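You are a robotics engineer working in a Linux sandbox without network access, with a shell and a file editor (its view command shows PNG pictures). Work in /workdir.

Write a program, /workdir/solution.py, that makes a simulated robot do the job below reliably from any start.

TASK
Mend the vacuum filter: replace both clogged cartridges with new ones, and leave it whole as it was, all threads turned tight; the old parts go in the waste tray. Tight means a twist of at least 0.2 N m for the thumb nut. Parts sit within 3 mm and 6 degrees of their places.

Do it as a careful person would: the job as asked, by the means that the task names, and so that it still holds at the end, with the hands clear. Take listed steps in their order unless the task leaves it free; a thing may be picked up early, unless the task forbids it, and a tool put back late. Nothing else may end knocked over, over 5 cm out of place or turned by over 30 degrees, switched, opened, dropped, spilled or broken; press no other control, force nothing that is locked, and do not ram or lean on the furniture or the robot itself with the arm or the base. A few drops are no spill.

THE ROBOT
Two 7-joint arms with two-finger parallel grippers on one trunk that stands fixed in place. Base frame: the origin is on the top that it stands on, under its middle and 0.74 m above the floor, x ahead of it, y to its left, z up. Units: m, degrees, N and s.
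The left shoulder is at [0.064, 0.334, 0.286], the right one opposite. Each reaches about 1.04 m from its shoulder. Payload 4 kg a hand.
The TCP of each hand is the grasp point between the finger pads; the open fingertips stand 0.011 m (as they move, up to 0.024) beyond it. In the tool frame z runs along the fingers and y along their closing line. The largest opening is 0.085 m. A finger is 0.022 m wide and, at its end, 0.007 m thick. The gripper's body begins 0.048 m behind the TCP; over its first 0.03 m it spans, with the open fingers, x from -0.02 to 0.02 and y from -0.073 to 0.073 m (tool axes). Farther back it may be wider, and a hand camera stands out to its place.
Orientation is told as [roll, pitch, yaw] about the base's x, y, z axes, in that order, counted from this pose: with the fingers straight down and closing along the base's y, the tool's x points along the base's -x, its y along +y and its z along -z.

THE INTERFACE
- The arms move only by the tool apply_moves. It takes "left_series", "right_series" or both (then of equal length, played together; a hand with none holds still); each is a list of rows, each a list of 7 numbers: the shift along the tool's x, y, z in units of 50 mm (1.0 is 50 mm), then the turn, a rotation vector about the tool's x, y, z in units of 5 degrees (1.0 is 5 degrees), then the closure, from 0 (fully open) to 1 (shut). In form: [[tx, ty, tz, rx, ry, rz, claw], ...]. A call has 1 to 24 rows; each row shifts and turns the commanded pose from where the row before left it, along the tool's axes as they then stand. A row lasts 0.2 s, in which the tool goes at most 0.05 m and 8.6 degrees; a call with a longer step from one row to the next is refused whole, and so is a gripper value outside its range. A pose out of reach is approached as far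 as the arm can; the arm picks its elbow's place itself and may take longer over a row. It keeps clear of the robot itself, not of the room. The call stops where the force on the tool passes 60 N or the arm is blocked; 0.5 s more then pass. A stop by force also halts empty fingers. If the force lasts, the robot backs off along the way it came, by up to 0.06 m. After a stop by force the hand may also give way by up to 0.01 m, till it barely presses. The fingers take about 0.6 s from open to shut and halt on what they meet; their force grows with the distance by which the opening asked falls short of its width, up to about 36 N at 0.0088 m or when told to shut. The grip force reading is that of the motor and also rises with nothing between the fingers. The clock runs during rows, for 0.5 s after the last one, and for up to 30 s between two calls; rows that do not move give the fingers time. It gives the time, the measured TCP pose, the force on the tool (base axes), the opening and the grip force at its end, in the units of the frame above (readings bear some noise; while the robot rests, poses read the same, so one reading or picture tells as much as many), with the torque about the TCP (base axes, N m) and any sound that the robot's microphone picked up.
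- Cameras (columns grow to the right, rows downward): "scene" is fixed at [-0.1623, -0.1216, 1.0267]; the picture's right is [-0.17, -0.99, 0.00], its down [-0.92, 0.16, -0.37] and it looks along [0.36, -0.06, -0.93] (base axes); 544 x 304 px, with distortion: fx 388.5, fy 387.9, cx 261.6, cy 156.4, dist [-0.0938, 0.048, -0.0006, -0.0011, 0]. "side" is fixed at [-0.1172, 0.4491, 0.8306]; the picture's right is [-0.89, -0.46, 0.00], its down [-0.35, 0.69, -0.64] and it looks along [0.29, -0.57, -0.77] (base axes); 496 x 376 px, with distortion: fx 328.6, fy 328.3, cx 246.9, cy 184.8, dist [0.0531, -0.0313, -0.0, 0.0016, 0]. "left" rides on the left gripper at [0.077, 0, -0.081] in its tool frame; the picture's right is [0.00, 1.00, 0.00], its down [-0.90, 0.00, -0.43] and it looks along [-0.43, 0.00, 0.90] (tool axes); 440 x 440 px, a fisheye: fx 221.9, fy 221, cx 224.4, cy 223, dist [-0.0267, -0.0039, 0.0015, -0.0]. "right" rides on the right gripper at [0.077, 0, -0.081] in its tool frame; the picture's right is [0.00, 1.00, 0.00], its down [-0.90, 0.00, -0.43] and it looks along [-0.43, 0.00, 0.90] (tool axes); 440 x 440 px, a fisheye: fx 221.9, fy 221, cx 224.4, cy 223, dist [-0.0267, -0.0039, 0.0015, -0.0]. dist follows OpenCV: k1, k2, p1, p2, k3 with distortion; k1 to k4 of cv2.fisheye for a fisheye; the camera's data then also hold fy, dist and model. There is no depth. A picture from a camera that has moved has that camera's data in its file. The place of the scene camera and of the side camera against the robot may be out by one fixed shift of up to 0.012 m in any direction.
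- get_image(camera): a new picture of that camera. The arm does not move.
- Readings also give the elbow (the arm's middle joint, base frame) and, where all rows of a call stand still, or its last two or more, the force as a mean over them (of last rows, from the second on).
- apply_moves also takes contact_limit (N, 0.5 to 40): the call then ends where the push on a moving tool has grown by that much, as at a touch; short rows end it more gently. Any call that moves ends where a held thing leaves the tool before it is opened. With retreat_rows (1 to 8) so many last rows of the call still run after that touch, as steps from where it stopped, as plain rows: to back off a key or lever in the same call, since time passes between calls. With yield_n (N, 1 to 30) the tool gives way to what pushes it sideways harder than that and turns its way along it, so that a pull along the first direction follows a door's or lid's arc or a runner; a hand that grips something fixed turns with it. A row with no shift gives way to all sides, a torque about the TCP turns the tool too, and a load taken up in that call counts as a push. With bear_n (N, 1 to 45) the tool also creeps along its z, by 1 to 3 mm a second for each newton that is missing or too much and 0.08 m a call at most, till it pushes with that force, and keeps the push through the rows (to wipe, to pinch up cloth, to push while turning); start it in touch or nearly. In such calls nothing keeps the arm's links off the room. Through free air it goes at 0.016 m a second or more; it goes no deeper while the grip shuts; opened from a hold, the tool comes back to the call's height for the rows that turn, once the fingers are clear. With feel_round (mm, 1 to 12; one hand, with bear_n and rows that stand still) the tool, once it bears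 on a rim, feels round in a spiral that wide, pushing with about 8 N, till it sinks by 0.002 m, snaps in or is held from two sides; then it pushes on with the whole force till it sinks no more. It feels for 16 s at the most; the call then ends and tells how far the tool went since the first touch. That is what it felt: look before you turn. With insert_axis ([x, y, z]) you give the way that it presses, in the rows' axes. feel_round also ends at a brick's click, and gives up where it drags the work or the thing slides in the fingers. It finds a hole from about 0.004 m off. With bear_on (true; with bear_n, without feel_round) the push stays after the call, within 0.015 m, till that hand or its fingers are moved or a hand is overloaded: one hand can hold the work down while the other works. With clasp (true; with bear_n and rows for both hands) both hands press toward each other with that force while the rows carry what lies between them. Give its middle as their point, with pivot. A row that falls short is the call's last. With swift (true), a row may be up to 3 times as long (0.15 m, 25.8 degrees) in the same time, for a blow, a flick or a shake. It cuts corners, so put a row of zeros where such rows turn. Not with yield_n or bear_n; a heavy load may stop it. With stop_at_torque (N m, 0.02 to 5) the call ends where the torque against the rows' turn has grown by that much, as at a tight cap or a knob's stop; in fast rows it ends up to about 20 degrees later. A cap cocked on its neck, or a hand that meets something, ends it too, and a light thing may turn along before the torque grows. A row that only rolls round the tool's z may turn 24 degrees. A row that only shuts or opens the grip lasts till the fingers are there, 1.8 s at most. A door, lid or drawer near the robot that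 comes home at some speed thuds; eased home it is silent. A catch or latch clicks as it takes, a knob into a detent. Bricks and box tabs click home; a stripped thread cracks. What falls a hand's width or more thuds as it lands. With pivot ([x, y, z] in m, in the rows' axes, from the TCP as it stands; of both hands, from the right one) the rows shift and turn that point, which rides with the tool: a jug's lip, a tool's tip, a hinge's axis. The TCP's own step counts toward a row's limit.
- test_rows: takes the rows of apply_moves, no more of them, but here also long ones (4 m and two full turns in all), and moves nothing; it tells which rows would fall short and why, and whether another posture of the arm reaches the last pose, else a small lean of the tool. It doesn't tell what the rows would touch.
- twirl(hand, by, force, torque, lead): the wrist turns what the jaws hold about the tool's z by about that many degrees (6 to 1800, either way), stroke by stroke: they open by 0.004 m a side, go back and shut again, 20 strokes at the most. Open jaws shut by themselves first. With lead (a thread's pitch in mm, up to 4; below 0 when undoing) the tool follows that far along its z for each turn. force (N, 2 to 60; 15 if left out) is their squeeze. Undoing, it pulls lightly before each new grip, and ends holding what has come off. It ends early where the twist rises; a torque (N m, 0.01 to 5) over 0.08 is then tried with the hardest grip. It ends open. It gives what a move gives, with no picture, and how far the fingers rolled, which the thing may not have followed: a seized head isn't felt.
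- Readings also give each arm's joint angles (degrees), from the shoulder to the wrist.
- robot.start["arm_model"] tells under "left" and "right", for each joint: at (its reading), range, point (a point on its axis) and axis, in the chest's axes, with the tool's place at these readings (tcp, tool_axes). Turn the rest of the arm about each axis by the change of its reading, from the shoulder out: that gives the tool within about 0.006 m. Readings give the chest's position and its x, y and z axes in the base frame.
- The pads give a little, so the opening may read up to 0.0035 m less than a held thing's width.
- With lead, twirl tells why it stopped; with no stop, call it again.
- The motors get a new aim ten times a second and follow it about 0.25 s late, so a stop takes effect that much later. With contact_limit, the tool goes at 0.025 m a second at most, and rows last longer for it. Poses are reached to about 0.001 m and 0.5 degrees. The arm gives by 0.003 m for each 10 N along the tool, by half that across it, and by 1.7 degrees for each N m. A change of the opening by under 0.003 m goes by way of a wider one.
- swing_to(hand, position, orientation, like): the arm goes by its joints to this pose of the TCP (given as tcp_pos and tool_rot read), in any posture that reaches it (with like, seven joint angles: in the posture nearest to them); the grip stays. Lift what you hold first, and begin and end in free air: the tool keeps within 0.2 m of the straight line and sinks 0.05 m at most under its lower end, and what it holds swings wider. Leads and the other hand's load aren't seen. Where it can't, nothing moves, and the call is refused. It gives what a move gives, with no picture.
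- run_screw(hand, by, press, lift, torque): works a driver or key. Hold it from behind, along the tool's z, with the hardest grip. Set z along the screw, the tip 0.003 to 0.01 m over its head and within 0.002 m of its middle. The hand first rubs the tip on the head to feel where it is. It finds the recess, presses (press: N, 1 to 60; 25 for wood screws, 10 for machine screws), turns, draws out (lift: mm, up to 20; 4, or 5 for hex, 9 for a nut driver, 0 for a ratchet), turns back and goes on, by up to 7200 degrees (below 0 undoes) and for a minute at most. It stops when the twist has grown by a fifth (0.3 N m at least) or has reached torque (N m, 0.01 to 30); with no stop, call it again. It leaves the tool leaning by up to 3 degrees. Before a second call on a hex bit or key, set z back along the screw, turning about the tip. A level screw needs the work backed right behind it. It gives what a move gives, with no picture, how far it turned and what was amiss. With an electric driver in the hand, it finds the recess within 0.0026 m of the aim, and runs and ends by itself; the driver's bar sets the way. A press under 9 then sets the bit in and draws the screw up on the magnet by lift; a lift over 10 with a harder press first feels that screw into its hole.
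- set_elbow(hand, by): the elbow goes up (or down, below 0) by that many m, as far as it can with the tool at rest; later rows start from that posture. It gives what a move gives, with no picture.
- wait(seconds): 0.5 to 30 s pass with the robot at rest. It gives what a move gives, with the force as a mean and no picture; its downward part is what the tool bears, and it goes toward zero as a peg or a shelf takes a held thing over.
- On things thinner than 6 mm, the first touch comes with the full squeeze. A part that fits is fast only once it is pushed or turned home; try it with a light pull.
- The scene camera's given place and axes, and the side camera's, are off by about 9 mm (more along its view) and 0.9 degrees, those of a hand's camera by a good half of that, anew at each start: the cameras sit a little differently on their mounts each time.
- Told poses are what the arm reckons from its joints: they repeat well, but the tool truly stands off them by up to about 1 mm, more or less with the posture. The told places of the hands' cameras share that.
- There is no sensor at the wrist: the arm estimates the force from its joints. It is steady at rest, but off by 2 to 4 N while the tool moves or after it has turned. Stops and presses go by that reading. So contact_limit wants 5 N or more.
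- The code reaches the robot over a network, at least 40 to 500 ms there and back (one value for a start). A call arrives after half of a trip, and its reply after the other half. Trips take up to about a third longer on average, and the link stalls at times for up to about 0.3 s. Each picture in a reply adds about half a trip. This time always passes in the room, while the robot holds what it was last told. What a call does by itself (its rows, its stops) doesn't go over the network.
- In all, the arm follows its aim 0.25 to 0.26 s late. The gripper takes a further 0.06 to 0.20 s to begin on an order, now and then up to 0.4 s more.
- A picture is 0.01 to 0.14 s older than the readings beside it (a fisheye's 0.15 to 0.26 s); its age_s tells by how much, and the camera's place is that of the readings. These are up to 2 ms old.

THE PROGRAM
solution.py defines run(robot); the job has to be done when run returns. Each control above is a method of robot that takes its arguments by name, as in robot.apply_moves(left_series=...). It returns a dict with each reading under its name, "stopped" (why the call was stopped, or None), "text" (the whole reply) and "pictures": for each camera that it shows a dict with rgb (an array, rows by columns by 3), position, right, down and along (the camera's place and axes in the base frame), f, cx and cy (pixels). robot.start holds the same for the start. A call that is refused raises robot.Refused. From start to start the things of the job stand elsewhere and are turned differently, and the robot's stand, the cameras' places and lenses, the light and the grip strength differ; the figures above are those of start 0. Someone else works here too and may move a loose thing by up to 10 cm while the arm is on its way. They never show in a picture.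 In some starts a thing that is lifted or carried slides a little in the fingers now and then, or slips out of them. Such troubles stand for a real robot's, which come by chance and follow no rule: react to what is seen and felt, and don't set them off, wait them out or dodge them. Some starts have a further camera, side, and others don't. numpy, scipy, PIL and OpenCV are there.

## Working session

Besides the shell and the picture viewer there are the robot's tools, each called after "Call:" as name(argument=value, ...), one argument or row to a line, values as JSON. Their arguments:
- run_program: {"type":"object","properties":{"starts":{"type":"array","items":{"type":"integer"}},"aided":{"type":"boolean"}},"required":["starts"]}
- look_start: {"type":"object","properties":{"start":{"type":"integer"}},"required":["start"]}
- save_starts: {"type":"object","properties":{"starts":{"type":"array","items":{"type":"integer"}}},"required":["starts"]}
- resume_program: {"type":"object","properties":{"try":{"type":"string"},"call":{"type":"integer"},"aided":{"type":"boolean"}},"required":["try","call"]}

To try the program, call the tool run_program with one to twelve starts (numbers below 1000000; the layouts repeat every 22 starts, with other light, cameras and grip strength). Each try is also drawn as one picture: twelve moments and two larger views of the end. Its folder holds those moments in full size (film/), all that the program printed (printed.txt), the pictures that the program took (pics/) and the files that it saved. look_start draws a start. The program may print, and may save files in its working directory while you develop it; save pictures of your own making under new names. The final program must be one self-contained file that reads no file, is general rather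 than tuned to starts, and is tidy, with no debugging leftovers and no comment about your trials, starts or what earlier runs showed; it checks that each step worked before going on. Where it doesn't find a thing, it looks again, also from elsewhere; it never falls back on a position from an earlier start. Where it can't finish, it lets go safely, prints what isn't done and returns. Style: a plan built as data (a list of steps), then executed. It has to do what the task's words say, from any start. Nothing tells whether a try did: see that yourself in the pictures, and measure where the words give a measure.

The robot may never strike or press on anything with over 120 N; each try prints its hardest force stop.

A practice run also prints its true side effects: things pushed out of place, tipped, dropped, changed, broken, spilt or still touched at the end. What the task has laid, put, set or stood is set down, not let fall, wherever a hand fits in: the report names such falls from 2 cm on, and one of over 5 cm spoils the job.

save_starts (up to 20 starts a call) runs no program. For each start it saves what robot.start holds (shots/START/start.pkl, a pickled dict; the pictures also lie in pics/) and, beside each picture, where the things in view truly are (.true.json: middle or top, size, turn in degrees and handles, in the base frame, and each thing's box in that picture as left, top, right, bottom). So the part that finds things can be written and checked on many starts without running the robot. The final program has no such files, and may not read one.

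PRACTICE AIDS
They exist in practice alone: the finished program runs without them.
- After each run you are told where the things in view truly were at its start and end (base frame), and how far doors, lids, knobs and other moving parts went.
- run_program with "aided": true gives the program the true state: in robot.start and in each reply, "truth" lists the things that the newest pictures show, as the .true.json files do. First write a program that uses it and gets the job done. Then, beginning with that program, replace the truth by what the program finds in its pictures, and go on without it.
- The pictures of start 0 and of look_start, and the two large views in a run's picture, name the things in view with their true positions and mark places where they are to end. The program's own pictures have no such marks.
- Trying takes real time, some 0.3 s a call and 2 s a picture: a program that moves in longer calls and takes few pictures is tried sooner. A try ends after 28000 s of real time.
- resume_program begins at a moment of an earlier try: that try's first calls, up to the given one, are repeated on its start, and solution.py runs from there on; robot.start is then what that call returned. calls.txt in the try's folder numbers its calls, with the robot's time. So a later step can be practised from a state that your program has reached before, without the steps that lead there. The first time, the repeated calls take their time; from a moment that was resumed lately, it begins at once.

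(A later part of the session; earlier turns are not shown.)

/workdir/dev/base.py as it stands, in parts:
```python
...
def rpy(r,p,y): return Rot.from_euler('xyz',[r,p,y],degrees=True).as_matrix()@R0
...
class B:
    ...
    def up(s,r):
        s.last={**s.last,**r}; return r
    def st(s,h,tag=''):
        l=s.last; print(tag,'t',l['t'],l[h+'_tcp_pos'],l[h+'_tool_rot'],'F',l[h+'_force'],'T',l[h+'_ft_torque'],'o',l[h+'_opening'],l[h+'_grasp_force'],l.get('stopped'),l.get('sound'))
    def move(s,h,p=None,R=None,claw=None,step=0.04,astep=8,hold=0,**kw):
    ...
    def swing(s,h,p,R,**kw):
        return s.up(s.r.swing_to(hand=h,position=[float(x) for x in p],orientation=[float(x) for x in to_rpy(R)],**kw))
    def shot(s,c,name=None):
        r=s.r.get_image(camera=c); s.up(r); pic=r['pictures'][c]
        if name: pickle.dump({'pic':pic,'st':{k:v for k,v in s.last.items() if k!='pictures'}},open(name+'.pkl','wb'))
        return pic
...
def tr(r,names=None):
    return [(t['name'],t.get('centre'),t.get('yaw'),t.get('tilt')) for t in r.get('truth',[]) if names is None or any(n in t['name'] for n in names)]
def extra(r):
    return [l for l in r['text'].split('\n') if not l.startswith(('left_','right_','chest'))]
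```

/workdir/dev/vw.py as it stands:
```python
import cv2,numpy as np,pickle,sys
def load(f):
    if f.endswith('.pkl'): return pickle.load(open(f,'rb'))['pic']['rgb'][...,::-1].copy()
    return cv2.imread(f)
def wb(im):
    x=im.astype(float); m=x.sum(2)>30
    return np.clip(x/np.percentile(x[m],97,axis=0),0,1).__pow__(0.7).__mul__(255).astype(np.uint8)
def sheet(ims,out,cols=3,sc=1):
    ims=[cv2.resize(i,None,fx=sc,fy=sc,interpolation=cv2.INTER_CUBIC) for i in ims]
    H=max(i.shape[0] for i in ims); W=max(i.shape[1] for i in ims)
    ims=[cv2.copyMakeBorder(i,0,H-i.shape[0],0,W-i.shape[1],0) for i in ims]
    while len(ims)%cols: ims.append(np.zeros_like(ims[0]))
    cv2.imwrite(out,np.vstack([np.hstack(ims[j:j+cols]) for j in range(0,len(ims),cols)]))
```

View /workdir/v/a.png

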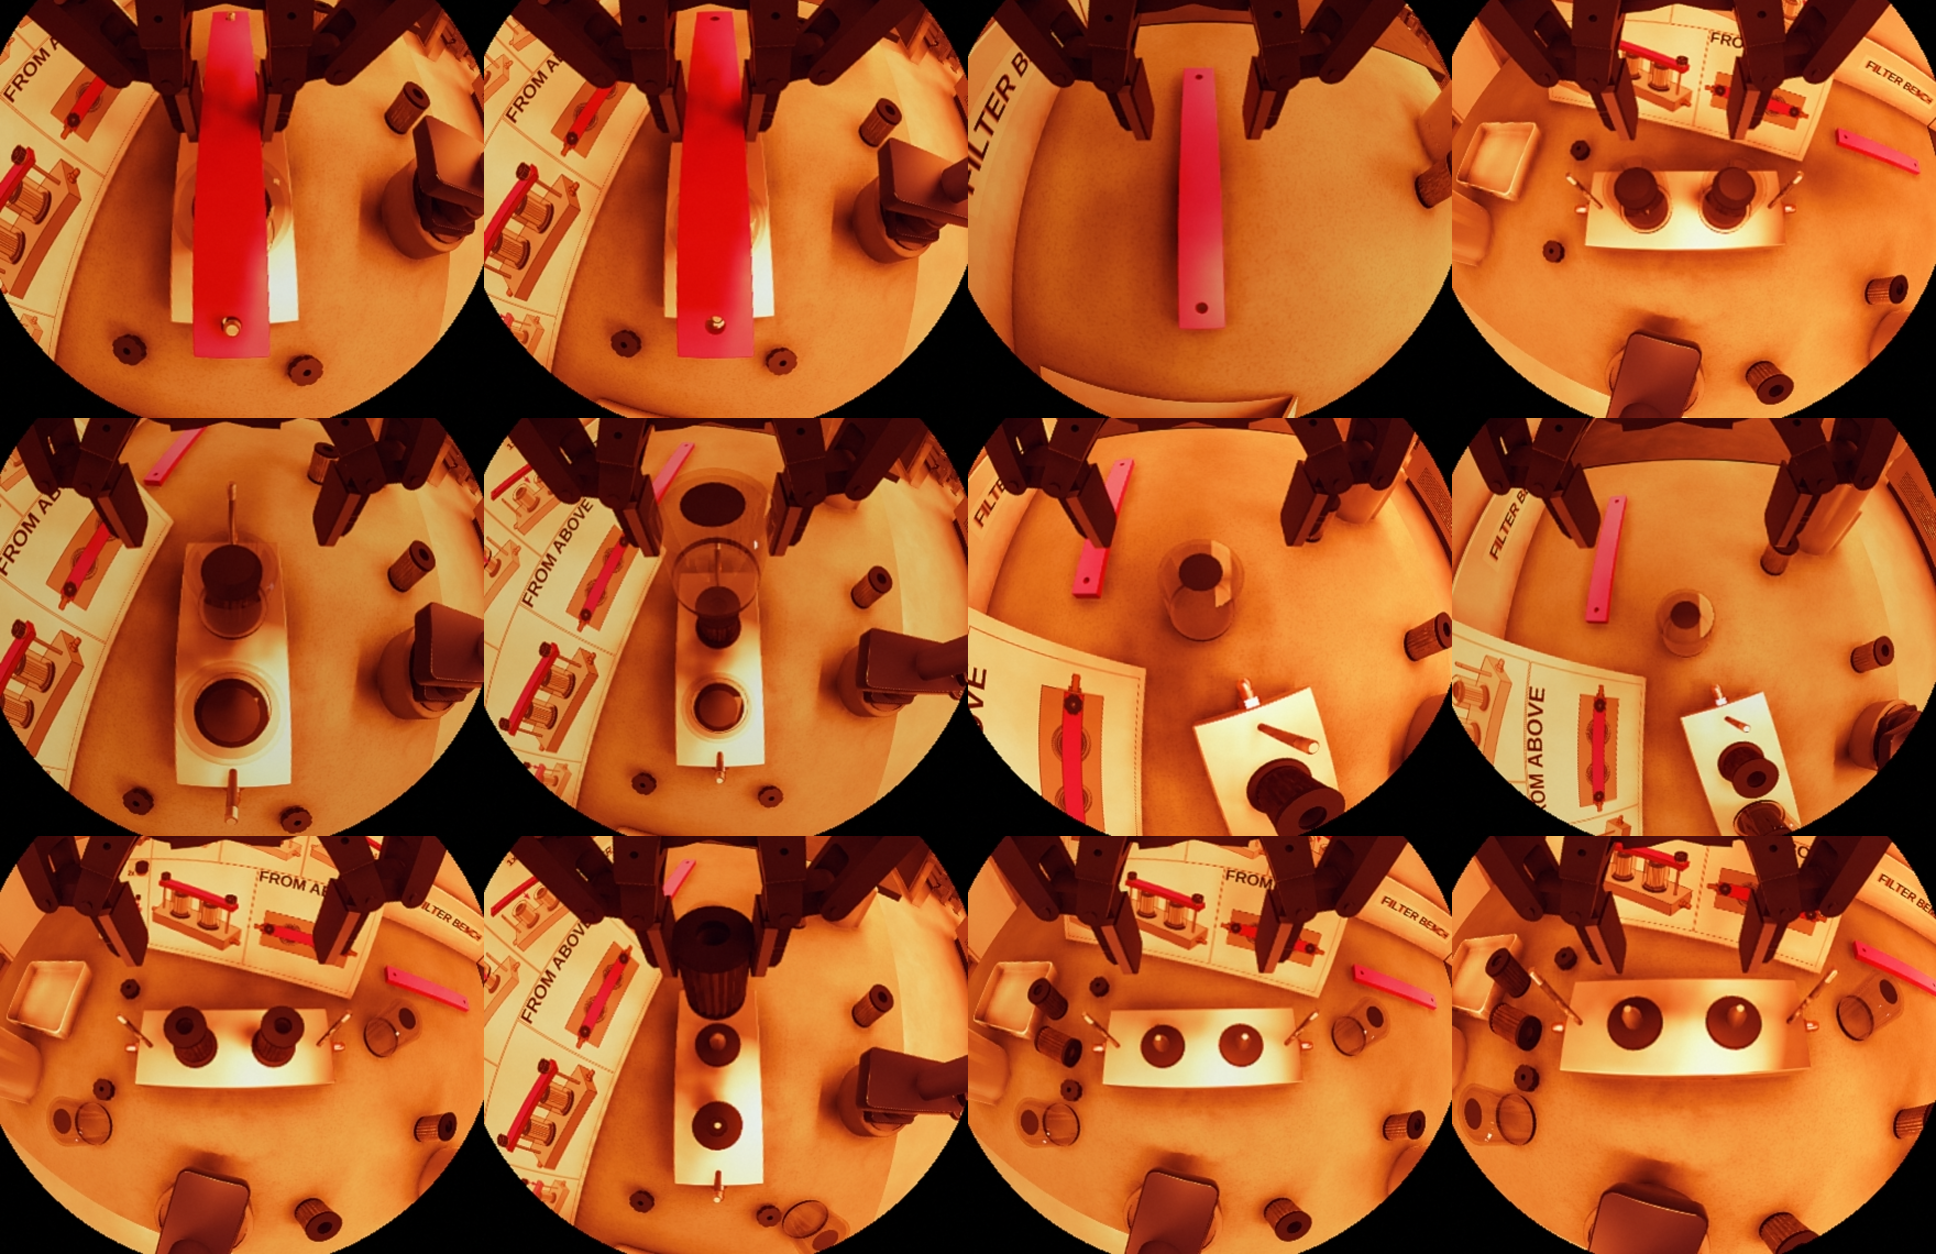

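```bash
cd /workdir; cat > dev/e5.py <<'E'
def run(robot):
    b=B(robot); h='right'; b.claw[h]=1.0
    def exact(p,R=None):
        b.move(h,p,R,step=0.02); b.move(h,p,R,hold=1)
    r=b.swing('left',[0.15,0.66,0.36],rpy(0,0,-105),like=[-75,10,0,85,0,85,0]); print(r['t'],r['left_tcp_pos'],r['left_joint angles'],extra(r))
    N=np.array([0.1694,0.1145]); R=rpy(0,0,60)
    b.move(h,[*N,0.17],R,hold=2); b.shot(h,'p0'); print(tr(b.last,['nut']),b.last['right_tcp_pos'])
    for d in ([0.003,0],[0.0015,0],[-0.0015,0],[0,0.0015],[0,-0.0015],[0,0]):
        exact([*(N+d),0.149],R)
        r=b.move(h,[*(N+d),0.136],R,contact_limit=6,step=0.001); b.st(h,str(d)); print(tr(b.last,['nut'])[0])
        if d!=[0,0]: b.move(h,[*(N+d),0.149],R)
    r=b.up(robot.twirl(hand=h,by=1800,lead=1.0,force=20,torque=0.3)); b.st(h,'tw'); print(extra(r)); print(tr(b.last,['nut','manif']))
    r=b.up(robot.twirl(hand=h,by=900,lead=1.0,force=20,torque=0.3)); b.st(h,'tw'); print(extra(r)); print(tr(b.last,['nut','manif']))
    b.shot(h,'p1')
E
cat dev/base.py dev/e5.py > solution.py; python3 -c "
import pickle,glob,os
for f in sorted(glob.glob('runs/007*/*.pkl'),key=os.path.getmtime)[::3]:
    s=pickle.load(open(f,'rb'))['st']; print(s['right_tcp_pos'],s['right_tool_rot'][2],s['right_joint angles'],s['right_elbow'])
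"
```

```text
[0.0996, 0.1604, 0.1998] 14.9 [50.0, 48.3, -69.2, 85.2, 45.9, 78.1, 72.6] [0.2669, -0.0991, 0.57]
[0.1955, 0.0203, 0.1997] -74.8 [29.4, 25.6, -54.1, 107.3, 24.0, 59.4, 11.7] [0.218, -0.2501, 0.6679]
[0.3699, -0.2894, 0.1998] -90.2 [-36.8, 15.2, -53.0, 117.7, 15.0, 53.9, 65.6] [0.1399, -0.4, 0.6931]
[0.1944, 0.0205, 0.1992] 15.2 [22.0, 34.0, -70.4, 107.1, 35.3, 65.2, 89.7] [0.277, -0.253, 0.638]
[0.2064, -0.02, 0.1999] -75.2 [27.0, 18.5, -47.3, 113.0, 16.5, 55.5, 22.5] [0.1782, -0.2781, 0.6861]
[0.2596, -0.1705, 0.2] -90.2 [-6.0, 3.4, -45.7, 126.4, 3.0, 51.1, 48.3] [0.0799, -0.3392, 0.7061]
[0.1837, 0.0603, 0.2008] -75.0 [39.1, 27.8, -47.9, 101.6, 23.6, 61.0, 9.7] [0.2138, -0.215, 0.6601]
[0.0507, 0.1662, 0.1993] -87.4 [67.1, 36.8, -40.3, 84.5, 24.6, 67.8, -18.6] [0.1632, -0.1041, 0.6249]
[0.2063, -0.02, 0.0911] -74.8 [34.0, 31.7, -41.7, 122.5, 34.9, 37.8, 5.2] [0.2441, -0.2139, 0.646]
[0.2012, 0.2512, 0.1657] -96.4 [52.3, 81.8, -110.6, 62.1, 92.3, 112.0, -31.9] [0.3249, -0.01, 0.352]
[0.184, 0.061, 0.0902] -74.9 [28.5, 75.2, -94.3, 109.6, 74.7, 88.6, -33.3] [0.4223, -0.148, 0.3991]
[0.1997, 0.2418, 0.1984] -90.0 [49.7, 68.6, -90.4, 61.3, 71.2, 100.6, -22.8] [0.321, -0.04, 0.445]
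[0.1939, 0.0199, 0.1399] 15.1 [23.4, 72.7, -102.9, 112.4, 68.6, 94.8, 56.3] [0.432, -0.1831, 0.4168]
```

Call:
resume_program(
  try="004_start1",
  call=23,
  aided=true,
)

```text
start 1: the program ran to its end; ended at 387 s after 29 calls; force stops 0; side effects: none; picture: runs/008_start1/film.png
truly, at the start (base frame, m): filter manifold middle [0.194, 0.024, 0.058], turned -75.0 degrees; new cartridge middle [0.02, -0.117, 0.028], turned -103.0 degrees; filter bowl middle [0.183, 0.064, 0.064], turned -75.0 degrees; new cartridge middle [0.137, -0.267, 0.028], turned -70.0 degrees; filter bowl middle [0.205, -0.017, 0.064], turned -75.0 degrees; filter yoke middle [0.194, 0.024, 0.104], turned -75.0 degrees; thumb nut middle [0.169, 0.114, 0.119], turned -75.0 degrees; thumb nut middle [0.218, -0.067, 0.119], turned -75.0 degrees; clogged cartridge middle [0.183, 0.064, 0.063], turned -75.0 degrees; clogged cartridge middle [0.205, -0.017, 0.063], turned -75.0 degrees; waste tray top [0.189, 0.34, 0.004], turned -82.0 degrees; leaflet middle [0.41, 0.088, 0.133], turned -92.0 degrees; door lever middle [0.464, 0.761, 0.281], turned to -0.0 degrees (shut 0.0, open 40.0); waste tray middle [0.189, 0.34, 0.015], turned -82.0 degrees
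truly, at the end (base frame, m): filter manifold middle [0.194, 0.024, 0.058], turned -75.0 degrees; new cartridge middle [0.02, -0.117, 0.028], turned -103.0 degrees; filter bowl middle [0.183, 0.064, 0.064], turned -75.0 degrees; new cartridge middle [0.137, -0.267, 0.028], turned -70.0 degrees; filter bowl middle [0.205, -0.016, 0.064], turned -75.0 degrees; filter yoke middle [0.194, 0.024, 0.104], turned -75.0 degrees; thumb nut middle [0.169, 0.115, 0.12], turned 160.0 degrees; thumb nut middle [0.218, -0.067, 0.119], turned -75.0 degrees; clogged cartridge middle [0.183, 0.065, 0.063], turned -75.0 degrees; clogged cartridge middle [0.205, -0.016, 0.063], turned -75.0 degrees; waste tray top [0.189, 0.34, 0.004], turned -82.0 degrees; leaflet middle [0.41, 0.088, 0.133], turned -92.0 degrees; waste tray middle [0.189, 0.34, 0.015], turned -82.0 degrees; door lever middle [0.464, 0.761, 0.281], turned to -0.0 degrees (shut 0.0, open 40.0)
truly, parts that move: door lever turns from 0 (shut) to 40 (open) degrees: -0 at the start, -0 to -0 on the way, -0 at the end
s line, as far along as the tool got
[-0.0015, 0] t 249.2 [0.1697, 0.1144, 0.1466] [-0.1, 0.0, 59.7] F [3.5, -0.5, -0.3] T [0.18, -0.05, 0.16] o 0.0268 39.6 stopped in row 8 (right hand): the force on the tool changed by as much as was asked; the commanded pose now lies on the row's line, as far along as the tool got None
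('thumb nut', [0.169, 0.114, 0.125], 149.0, 2)
STOP stopped in row 3 (right hand): the force on the tool changed by as much as was asked; the commanded pose now lies on the row's line, as far along as the tool got
[0, 0.0015] t 253.4 [0.17, 0.1153, 0.1478] [0.0, 0.2, 60.1] F [0.5, 0.5, 1.0] T [-0.03, 0.18, 0.05] o 0.0268 39.8 stopped in row 3 (right hand): the force on the tool changed by as much as was asked; the commanded pose now lies on the row's line, as far along as the tool got None
('thumb nut', [0.169, 0.115, 0.126], 150.0, 1)
STOP stopped in row 5 (right hand): the force on the tool changed by as much as was asked; the commanded pose now lies on the row's line, as far along as the tool got
[0, -0.0015] t 257.9 [0.1697, 0.114, 0.1472] [0.0, 0.2, 60.0] F [-0.7, 0.6, 1.2] T [0.02, -0.28, 0.16] o 0.0268 39.7 stopped in row 5 (right hand): the force on the tool changed by as much as was asked; the commanded pose now lies on the row's line, as far along as the tool got None
('thumb nut', [0.169, 0.114, 0.126], 150.0, 5)
STOP stopped in row 4 (right hand): the force on the tool changed by as much as was asked; the commanded pose now lies on the row's line, as far along as the tool got
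[0, 0] t 262.4 [0.1696, 0.1146, 0.1466] [0.0, 0.1, 60.0] F [0.1, 0.0, 0.7] T [-0.05, 0.03, 0.11] o 0.0268 39.6 stopped in row 4 (right hand): the force on the tool changed by as much as was asked; the commanded pose now lies on the row's line, as far along as the tool got None
('thumb nut', [0.169, 0.115, 0.125], 150.0, 2)
tw t 327.5 [0.17, 0.1144, 0.1441] [0.3, 0.2, 109.4] F [-1.4, -7.1, -1.6] T [1.18, -0.01, 0.1] o 0.0408 0.1 None None
['t: 327.5', 'fingers rolled: 1030.0', 'strokes: 6']
[('filter manifold', [0.194, 0.024, 0.058], -75.0, 0), ('thumb nut', [0.169, 0.115, 0.122], -160.0, 0), ('thumb nut', [0.218, -0.067, 0.119], -75.0, 0)]
tw t 386.8 [0.1696, 0.1141, 0.1416] [0.8, 0.0, 69.3] F [-2.0, -6.9, 0.1] T [1.19, -0.24, 0.15] o 0.0408 0.0 None None
['t: 386.8', 'fingers rolled: 760.0', 'strokes: 5']
[('filter manifold', [0.194, 0.024, 0.058], -75.0, 0), ('thumb nut', [0.169, 0.115, 0.12], 160.0, 0), ('thumb nut', [0.218, -0.067, 0.119], -75.0, 0)]
```

```bash
cd /workdir; d=$(ls -d runs/* | tail -1); grep -v ^STOP $d/printed.txt | cut -c1-170 | head -12
```

```text
232.4 [0.15, 0.6601, 0.36] [-68.6, 3.9, 7.0, 92.7, -0.6, 83.5, 0.4] ['t: 232.4']
[('thumb nut', [0.169, 0.114, 0.148], 150.0, 2), ('thumb nut', [0.218, -0.067, 0.119], -75.0, 0)] [0.1693, 0.1141, 0.1697]
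[0.003, 0] t 239.2 [0.1722, 0.115, 0.1465] [-0.2, 0.1, 59.7] F [0.5, 0.3, 0.4] T [0.07, 0.15, -0.13] o 0.0268 39.8 stopped in row 8 (right hand): the force on the tool ch
('thumb nut', [0.172, 0.115, 0.125], 150.0, 1)
[0.0015, 0] t 244.2 [0.17, 0.1149, 0.1459] [-0.5, 0.2, 59.7] F [0.2, 0.3, 0.1] T [0.07, -0.12, -0.05] o 0.0268 40.0 stopped in row 8 (right hand): the force on the tool c
('thumb nut', [0.17, 0.115, 0.125], 149.0, 0)
[-0.0015, 0] t 249.2 [0.1697, 0.1144, 0.1466] [-0.1, 0.0, 59.7] F [3.5, -0.5, -0.3] T [0.18, -0.05, 0.16] o 0.0268 39.6 stopped in row 8 (right hand): the force on the to
('thumb nut', [0.169, 0.114, 0.125], 149.0, 2)
[0, 0.0015] t 253.4 [0.17, 0.1153, 0.1478] [0.0, 0.2, 60.1] F [0.5, 0.5, 1.0] T [-0.03, 0.18, 0.05] o 0.0268 39.8 stopped in row 3 (right hand): the force on the tool cha
('thumb nut', [0.169, 0.115, 0.126], 150.0, 1)
[0, -0.0015] t 257.9 [0.1697, 0.114, 0.1472] [0.0, 0.2, 60.0] F [-0.7, 0.6, 1.2] T [0.02, -0.28, 0.16] o 0.0268 39.7 stopped in row 5 (right hand): the force on the tool 
('thumb nut', [0.169, 0.114, 0.126], 150.0, 5)
```

```bash
cd /workdir; cat > dev/e6.py <<'E'
def run(robot):
    b=B(robot); h='right'; b.claw[h]=0.5
    b.up(robot.wait(seconds=0.5))
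    def T(): return [(t['centre'],t['yaw']) for t in b.last['truth'] if t['name'] in('thumb nut','filter manifold')][:2]
    r=b.up(robot.twirl(hand=h,by=720,lead=1.0,force=20,torque=0.25)); b.st(h,'tw'); print(extra(r)); print(T())
    def rows(rr,**k):
        r=b.up(robot.apply_moves(right_series=rr,**k)); l=b.last
        print(l['t'],l['right_tcp_pos'],l['right_tool_rot'],l['right_force'],l['right_ft_torque'],l['right_opening'],T(),(r['stopped'] or '')[:60],[x for x in extra(r)[1:] if 'allow' not in x and 'stopped' not in x])
    Z=[0]*6
    rows([Z+[.52]]*3); rows([Z+[.52]]*3)
    rows([Z+[1]]*3); rows([Z+[1]]*3)
    for i in range(7):
        rows([[0,0,0,0,0,0.4,1]]+[Z+[1]]*3)
    for i in range(3):
        rows([[0,0,0,0,0,1,1]]+[Z+[1]]*3)
    rows([Z+[1]]*3)
    rows([Z+[.52]]*3); rows([Z+[.52]]*3)
E
cat dev/base.py dev/e6.py > solution.py; tail -2 runs/008*/calls.txt
```

```text
51 386.8 s twirl
52 386.9 s get_image
```

Call:
resume_program(
  try="008_start1",
  call=52,
  aided=true,
)

```text
start 1: the program ran to its end; ended at 453 s after 19 calls; force stops 0; side effects: none; picture: runs/009_start1/film.png
truly, at the start (base frame, m): filter manifold middle [0.194, 0.024, 0.058], turned -75.0 degrees; new cartridge middle [0.02, -0.117, 0.028], turned -103.0 degrees; filter bowl middle [0.183, 0.064, 0.064], turned -75.0 degrees; new cartridge middle [0.137, -0.267, 0.028], turned -70.0 degrees; filter bowl middle [0.205, -0.017, 0.064], turned -75.0 degrees; filter yoke middle [0.194, 0.024, 0.104], turned -75.0 degrees; thumb nut middle [0.169, 0.114, 0.119], turned -75.0 degrees; thumb nut middle [0.218, -0.067, 0.119], turned -75.0 degrees; clogged cartridge middle [0.183, 0.064, 0.063], turned -75.0 degrees; clogged cartridge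 middle [0.205, -0.017, 0.063], turned -75.0 degrees; waste tray top [0.189, 0.34, 0.004], turned -82.0 degrees; leaflet middle [0.41, 0.088, 0.133], turned -92.0 degrees; door lever middle [0.464, 0.761, 0.281], turned to -0.0 degrees (shut 0.0, open 40.0); waste tray middle [0.189, 0.34, 0.015], turned -82.0 degrees
truly, at the end (base frame, m): filter manifold middle [0.194, 0.024, 0.058], turned -75.0 degrees; new cartridge middle [0.02, -0.117, 0.028], turned -103.0 degrees; filter bowl middle [0.183, 0.065, 0.064], turned -75.0 degrees; new cartridge middle [0.137, -0.267, 0.028], turned -70.0 degrees; filter bowl middle [0.205, -0.016, 0.064], turned -75.0 degrees; filter yoke middle [0.194, 0.024, 0.104], turned -75.0 degrees; thumb nut middle [0.17, 0.115, 0.119], turned -169.0 degrees; thumb nut middle [0.218, -0.067, 0.119], turned -75.0 degrees; clogged cartridge middle [0.183, 0.065, 0.063], turned -75.0 degrees; clogged cartridge middle [0.205, -0.016, 0.063], turned -75.0 degrees; waste tray top [0.189, 0.34, 0.004], turned -82.0 degrees; leaflet middle [0.41, 0.088, 0.133], turned -92.0 degrees; waste tray middle [0.189, 0.34, 0.015], turned -82.0 degrees; door lever middle [0.464, 0.761, 0.281], turned to -0.0 degrees (shut 0.0, open 40.0)
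truly, parts that move: door lever turns from 0 (shut) to 40 (open) degrees: -0 at the start, -0 to -0 on the way, -0 at the end
0.0408 [([0.194, 0.024, 0.058], -75.0), ([0.17, 0.115, 0.119], -141.0)]  []
431.3 [0.17, 0.1147, 0.1413] [-0.2, -0.8, -170.7] [0.9, -6.5, -2.2] [1.18, 0.23, 0.14] 0.026 [([0.194, 0.024, 0.058], -75.0), ([0.17, 0.115, 0.119], -141.0)]  []
432.6 [0.17, 0.1147, 0.1412] [-0.2, -0.8, -170.6] [0.3, -9.3, -1.5] [1.62, 0.14, 0.26] 0.026 [([0.194, 0.024, 0.058], -75.0), ([0.17, 0.115, 0.119], -141.0)]  []
434.1 [0.17, 0.1147, 0.1412] [-0.2, -0.8, -172.2] [1.1, -9.3, -1.0] [1.82, 0.11, 0.3] 0.026 [([0.194, 0.024, 0.058], -75.0), ([0.17, 0.115, 0.119], -143.0)]  []
435.5 [0.17, 0.1147, 0.1411] [-0.1, -0.8, -174.3] [0.5, -10.8, 1.6] [1.73, 0.24, 0.19] 0.026 [([0.194, 0.024, 0.058], -75.0), ([0.17, 0.115, 0.119], -145.0)]  []
437.0 [0.17, 0.1147, 0.141] [-0.1, -0.7, -176.1] [1.3, -8.0, -0.7] [1.44, 0.23, 0.2] 0.026 [([0.194, 0.024, 0.058], -75.0), ([0.17, 0.115, 0.119], -147.0)]  []
438.4 [0.17, 0.1147, 0.141] [0.0, -0.7, -178.4] [0.4, -10.2, 1.8] [1.26, 0.09, 0.29] 0.026 [([0.194, 0.024, 0.058], -75.0), ([0.17, 0.115, 0.119], -149.0)]  []
439.9 [0.17, 0.1147, 0.1409] [0.0, -0.7, 179.7] [0.3, -9.6, -0.3] [1.27, 0.11, 0.33] 0.026 [([0.194, 0.024, 0.058], -75.0), ([0.17, 0.115, 0.119], -151.0)]  []
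442.3 [0.17, 0.1147, 0.1409] [0.0, -0.7, 177.8] [1.1, -8.6, -1.3] [1.13, 0.15, 0.44] 0.026 [([0.194, 0.024, 0.058], -75.0), ([0.17, 0.115, 0.119], -153.0)]  []
443.7 [0.1699, 0.1147, 0.141] [-0.1, -0.7, 175.7] [2.0, -8.2, -1.5] [1.25, 0.24, 0.23] 0.026 [([0.194, 0.024, 0.058], -75.0), ([0.17, 0.115, 0.119], -155.0)]  []
445.2 [0.1699, 0.1147, 0.1411] [0.0, -0.7, 170.7] [1.0, -8.5, -2.8] [1.63, 0.07, 0.49] 0.026 [([0.194, 0.024, 0.058], -75.0), ([0.17, 0.115, 0.119], -160.0)]  []
446.6 [0.1699, 0.1148, 0.1411] [0.0, -0.7, 165.7] [2.6, -7.8, -2.1] [1.0, 0.54, 0.37] 0.026 [([0.194, 0.024, 0.058], -75.0), ([0.17, 0.115, 0.119], -165.0)]  []
448.1 [0.1699, 0.1148, 0.1412] [0.0, -0.6, 160.9] [1.4, -9.7, -0.9] [1.77, 0.01, 0.56] 0.026 [([0.194, 0.024, 0.058], -75.0), ([0.17, 0.115, 0.119], -169.0)]  []
449.4 [0.1699, 0.1148, 0.1412] [-0.1, -0.6, 160.6] [1.0, -8.6, -1.0] [1.13, 0.15, 0.42] 0.026 [([0.194, 0.024, 0.058], -75.0), ([0.17, 0.115, 0.119], -169.0)]  []
451.6 [0.1707, 0.1149, 0.1409] [0.0, -0.6, 160.1] [0.3, -9.5, -2.0] [1.45, 0.12, 0.24] 0.0408 [([0.194, 0.024, 0.058], -75.0), ([0.17, 0.115, 0.119], -169.0)]  []
452.9 [0.1706, 0.1149, 0.1411] [-0.1, -0.6, 160.1] [0.6, -9.7, -2.2] [1.49, 0.21, 0.22] 0.0408 [([0.194, 0.024, 0.058], -75.0), ([0.17, 0.115, 0.119], -169.0)]  []
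```

```bash
cd /workdir; d=$(ls -d runs/* | tail -1); head -5 $d/printed.txt
```

```text
tw t 427.2 [0.1701, 0.1147, 0.1412] [-0.2, -0.8, -170.8] F [0.4, -8.1, -2.0] T [1.33, 0.28, 0.15] o 0.0408 0.0 the twist at the wrist rose to the torque asked for None
['t: 427.2', 'fingers rolled: 270.0', 'strokes: 4', 'stopped: the twist at the wrist rose to the torque asked for']
[([0.194, 0.024, 0.058], -75.0), ([0.17, 0.115, 0.119], -141.0)]
428.4 [0.1701, 0.1147, 0.1412] [-0.2, -0.8, -170.8] [0.4, -8.1, -2.1] [1.34, 0.28, 0.17] 0.0408 [([0.194, 0.024, 0.058], -75.0), ([0.17, 0.115, 0.119], -141.0)]  []
429.7 [0.1701, 0.1147, 0.1412] [-0.2, -0.8, -170.8] [0.4, -8.1, -2.1] [1.35, 0.26, 0.19] 0.0408 [([0.194, 0.024, 0.058], -75.0), ([0.17, 0.115, 0.119], -141.0)]  []
```

```bash
cd /workdir; cat > dev/e7.py <<'E'
def run(robot):
    b=B(robot); h='right'; b.claw[h]=0.5
    b.up(robot.wait(seconds=0.5))
    def T(): return [(t['centre'],t['yaw']) for t in b.last['truth'] if t['name'] in('thumb nut','filter manifold')][:2]
    def rows(rr,**k):
        r=b.up(robot.apply_moves(right_series=rr,**k)); l=b.last
        ts=[l['right_ft_torque'][2]]+[robot.wait(seconds=s)['right_ft_torque'][2] for s in (0.5,0.5,1,0.5)]
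        print(l['right_tool_rot'][2],ts,l['right_opening'],T(),(r['stopped'] or '')[:60],[x for x in extra(r)[1:] if 'allow' not in x and 'stopped' not in x])
    Z=[0]*6
    rows([Z+[.52]]*3)
    rows([Z+[1]]*3)
    for i in range(14):
        rows([[0,0,0,0,0,1,1]]*2+[Z+[1]]*2)
    rows([Z+[.52]]*3)
    for i in range(2):
        rows([[0,0,0,0,0,1,.52]]*2+[Z+[.52]]*2)
    for i in range(2):
        rows([[0,0,0,0,0,-1,.52]]*2+[Z+[.52]]*2)
E
cat dev/base.py dev/e7.py > solution.py; tail -1 runs/009*/calls.txt
```

```text
71 452.9 s apply_moves
```

Call:
resume_program(
  try="009_start1",
  call=71,
  aided=true,
)

```text
start 1: the program ran to its end; ended at 590 s after 106 calls; force stops 0; side effects: none; picture: runs/010_start1/film.png
truly, at the start (base frame, m): filter manifold middle [0.194, 0.024, 0.058], turned -75.0 degrees; new cartridge middle [0.02, -0.117, 0.028], turned -103.0 degrees; filter bowl middle [0.183, 0.064, 0.064], turned -75.0 degrees; new cartridge middle [0.137, -0.267, 0.028], turned -70.0 degrees; filter bowl middle [0.205, -0.017, 0.064], turned -75.0 degrees; filter yoke middle [0.194, 0.024, 0.104], turned -75.0 degrees; thumb nut middle [0.169, 0.114, 0.119], turned -75.0 degrees; thumb nut middle [0.218, -0.067, 0.119], turned -75.0 degrees; clogged cartridge middle [0.183, 0.064, 0.063], turned -75.0 degrees; clogged cartridge middle [0.205, -0.017, 0.063], turned -75.0 degrees; waste tray top [0.189, 0.34, 0.004], turned -82.0 degrees; leaflet middle [0.41, 0.088, 0.133], turned -92.0 degrees; door lever middle [0.464, 0.761, 0.281], turned to -0.0 degrees (shut 0.0, open 40.0); waste tray middle [0.189, 0.34, 0.015], turned -82.0 degrees
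truly, at the end (base frame, m): filter manifold middle [0.194, 0.024, 0.058], turned -75.0 degrees; new cartridge middle [0.02, -0.117, 0.028], turned -103.0 degrees; filter bowl middle [0.183, 0.065, 0.064], turned -75.0 degrees; new cartridge middle [0.137, -0.267, 0.028], turned -70.0 degrees; filter bowl middle [0.205, -0.016, 0.064], turned -75.0 degrees; filter yoke middle [0.194, 0.024, 0.104], turned -75.0 degrees; thumb nut middle [0.17, 0.115, 0.119], turned -179.0 degrees; thumb nut middle [0.218, -0.067, 0.119], turned -75.0 degrees; clogged cartridge middle [0.183, 0.065, 0.063], turned -75.0 degrees; clogged cartridge middle [0.205, -0.016, 0.063], turned -75.0 degrees; waste tray top [0.189, 0.34, 0.004], turned -82.0 degrees; leaflet middle [0.41, 0.088, 0.133], turned -92.0 degrees; waste tray middle [0.189, 0.34, 0.015], turned -82.0 degrees; door lever middle [0.464, 0.761, 0.281], turned to -0.0 degrees (shut 0.0, open 40.0)
truly, parts that move: door lever turns from 0 (shut) to 40 (open) degrees: -0 at the start, -0 to -0 on the way, -0 at the end

130.2 [0.11, -0.18, -0.08, -0.04, -0.04] 0.0264 [([0.194, 0.024, 0.058], -75.0), ([0.169, 0.115, 0.119], -172.0)]  []
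120.8 [0.39, 0.25, 0.28, 0.13, 0.39] 0.0248 [([0.194, 0.024, 0.058], -75.0), ([0.169, 0.115, 0.119], -172.0)]  []
111.3 [0.82, 0.55, 0.59, 0.27, 0.43] 0.0256 [([0.193, 0.024, 0.058], -75.0), ([0.169, 0.115, 0.119], -177.0)]  []
100.8 [0.32, 0.17, 0.39, 0.41, 0.02] 0.0264 [([0.194, 0.024, 0.058], -75.0), ([0.169, 0.115, 0.119], -178.0)]  []
90.7 [0.35, 0.3, 0.0, 0.14, 0.44] 0.0268 [([0.194, 0.024, 0.058], -75.0), ([0.169, 0.115, 0.119], -179.0)]  []
80.2 [0.16, 0.28, -0.05, -0.08, 0.0] 0.0264 [([0.194, 0.024, 0.058], -75.0), ([0.169, 0.115, 0.119], -179.0)]  []
70.2 [0.36, -0.04, 0.19, 0.07, -0.12] 0.0252 [([0.194, 0.024, 0.058], -75.0), ([0.169, 0.115, 0.119], -179.0)]  []
61.0 [0.68, 0.37, 0.32, 0.65, 0.19] 0.026 [([0.194, 0.024, 0.058], -75.0), ([0.169, 0.115, 0.119], -179.0)]  []
50.8 [0.23, -0.02, 0.15, -0.16, 0.38] 0.0268 [([0.194, 0.024, 0.058], -75.0), ([0.17, 0.115, 0.119], -180.0)]  []
40.4 [0.28, 0.2, -0.24, -0.35, 0.03] 0.0268 [([0.194, 0.024, 0.058], -75.0), ([0.17, 0.115, 0.119], -180.0)]  []
40.3 [0.06, -0.23, -0.05, -0.23, 0.2] 0.0268 [([0.194, 0.024, 0.058], -75.0), ([0.17, 0.115, 0.119], -180.0)]  ["right hand out of reach, approached as far as the arm can: row 1 (row 1: the arm would meet the robot's body; short by 0.0 m and 5.0 degrees)"]
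40.2 [0.38, 0.27, -0.24, -0.17, 0.15] 0.0268 [([0.194, 0.024, 0.058], -75.0), ([0.17, 0.115, 0.119], -180.0)]  ["right hand out of reach, approached as far as the arm can: row 1 (row 1: the arm would meet the robot's body; short by 0.0 m and 5.0 degrees)"]
40.2 [0.05, 0.07, 0.05, 0.0, -0.01] 0.0408 [([0.194, 0.024, 0.058], -75.0), ([0.17, 0.115, 0.119], -179.0)]  []
40.2 [-0.01, -0.01, 0.03, 0.01, 0.03] 0.0408 [([0.194, 0.024, 0.058], -75.0), ([0.17, 0.115, 0.119], -179.0)]  ["right hand out of reach, approached as far as the arm can: row 1 (row 1: the arm would meet the robot's body; short by 0.0 m and 5.0 degrees)"]
40.2 [0.04, 0.05, 0.07, 0.05, 0.03] 0.0408 [([0.194, 0.024, 0.058], -75.0), ([0.17, 0.115, 0.119], -179.0)]  ["right hand out of reach, approached as far as the arm can: row 1 (row 1: the arm would meet the robot's body; short by 0.0 m and 5.0 degrees)"]
50.0 [0.04, 0.03, 0.04, 0.01, 0.0] 0.0408 [([0.194, 0.024, 0.058], -75.0), ([0.17, 0.115, 0.119], -179.0)]  []
60.4 [0.14, 0.11, 0.12, 0.1, 0.11] 0.0408 [([0.194, 0.024, 0.058], -75.0), ([0.17, 0.115, 0.119], -179.0)]  []
```

```bash
cd /workdir; head -4 runs/010*/printed.txt | cut -c1-150; python3 -c "
import sys; sys.path.insert(0,'dev')
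from vw import *
def crop(f,x,y,s=70):
    im=load(f)[::-1,::-1]; c=im[max(0,y-s):y+s,max(0,x-s):x+s].astype(float)/255
    return (c**0.6*255).astype(np.uint8)
d='runs/007_start1/'
sheet([crop('runs/005_start1/a1.pkl',210,170),crop(d+'m1.pkl',165,230),crop(d+'c31.pkl',210,185),crop(d+'b31.pkl',210,175),crop(d+'bowl1_n.pkl',300,370),crop(d+'y2.pkl',210,340),crop(d+'b11.pkl',370,195),crop(d+'m1.pkl',70,215)],'v/a.png',4,3.2)
"
```

```text
160.1 [0.19, 0.16, 0.18, 0.16, 0.12] 0.0408 [([0.194, 0.024, 0.058], -75.0), ([0.17, 0.115, 0.119], -169.0)]  []
160.4 [0.13, 0.52, 0.34, 0.55, 0.51] 0.026 [([0.194, 0.024, 0.058], -75.0), ([0.17, 0.115, 0.119], -169.0)]  []
150.7 [0.27, 0.24, 0.2, 0.13, 0.31] 0.0268 [([0.194, 0.024, 0.058], -75.0), ([0.17, 0.115, 0.119], -172.0)]  []
140.5 [0.21, 0.26, 0.24, 0.39, 0.37] 0.0268 [([0.194, 0.024, 0.058], -75.0), ([0.169, 0.115, 0.119], -172.0)]  []
```

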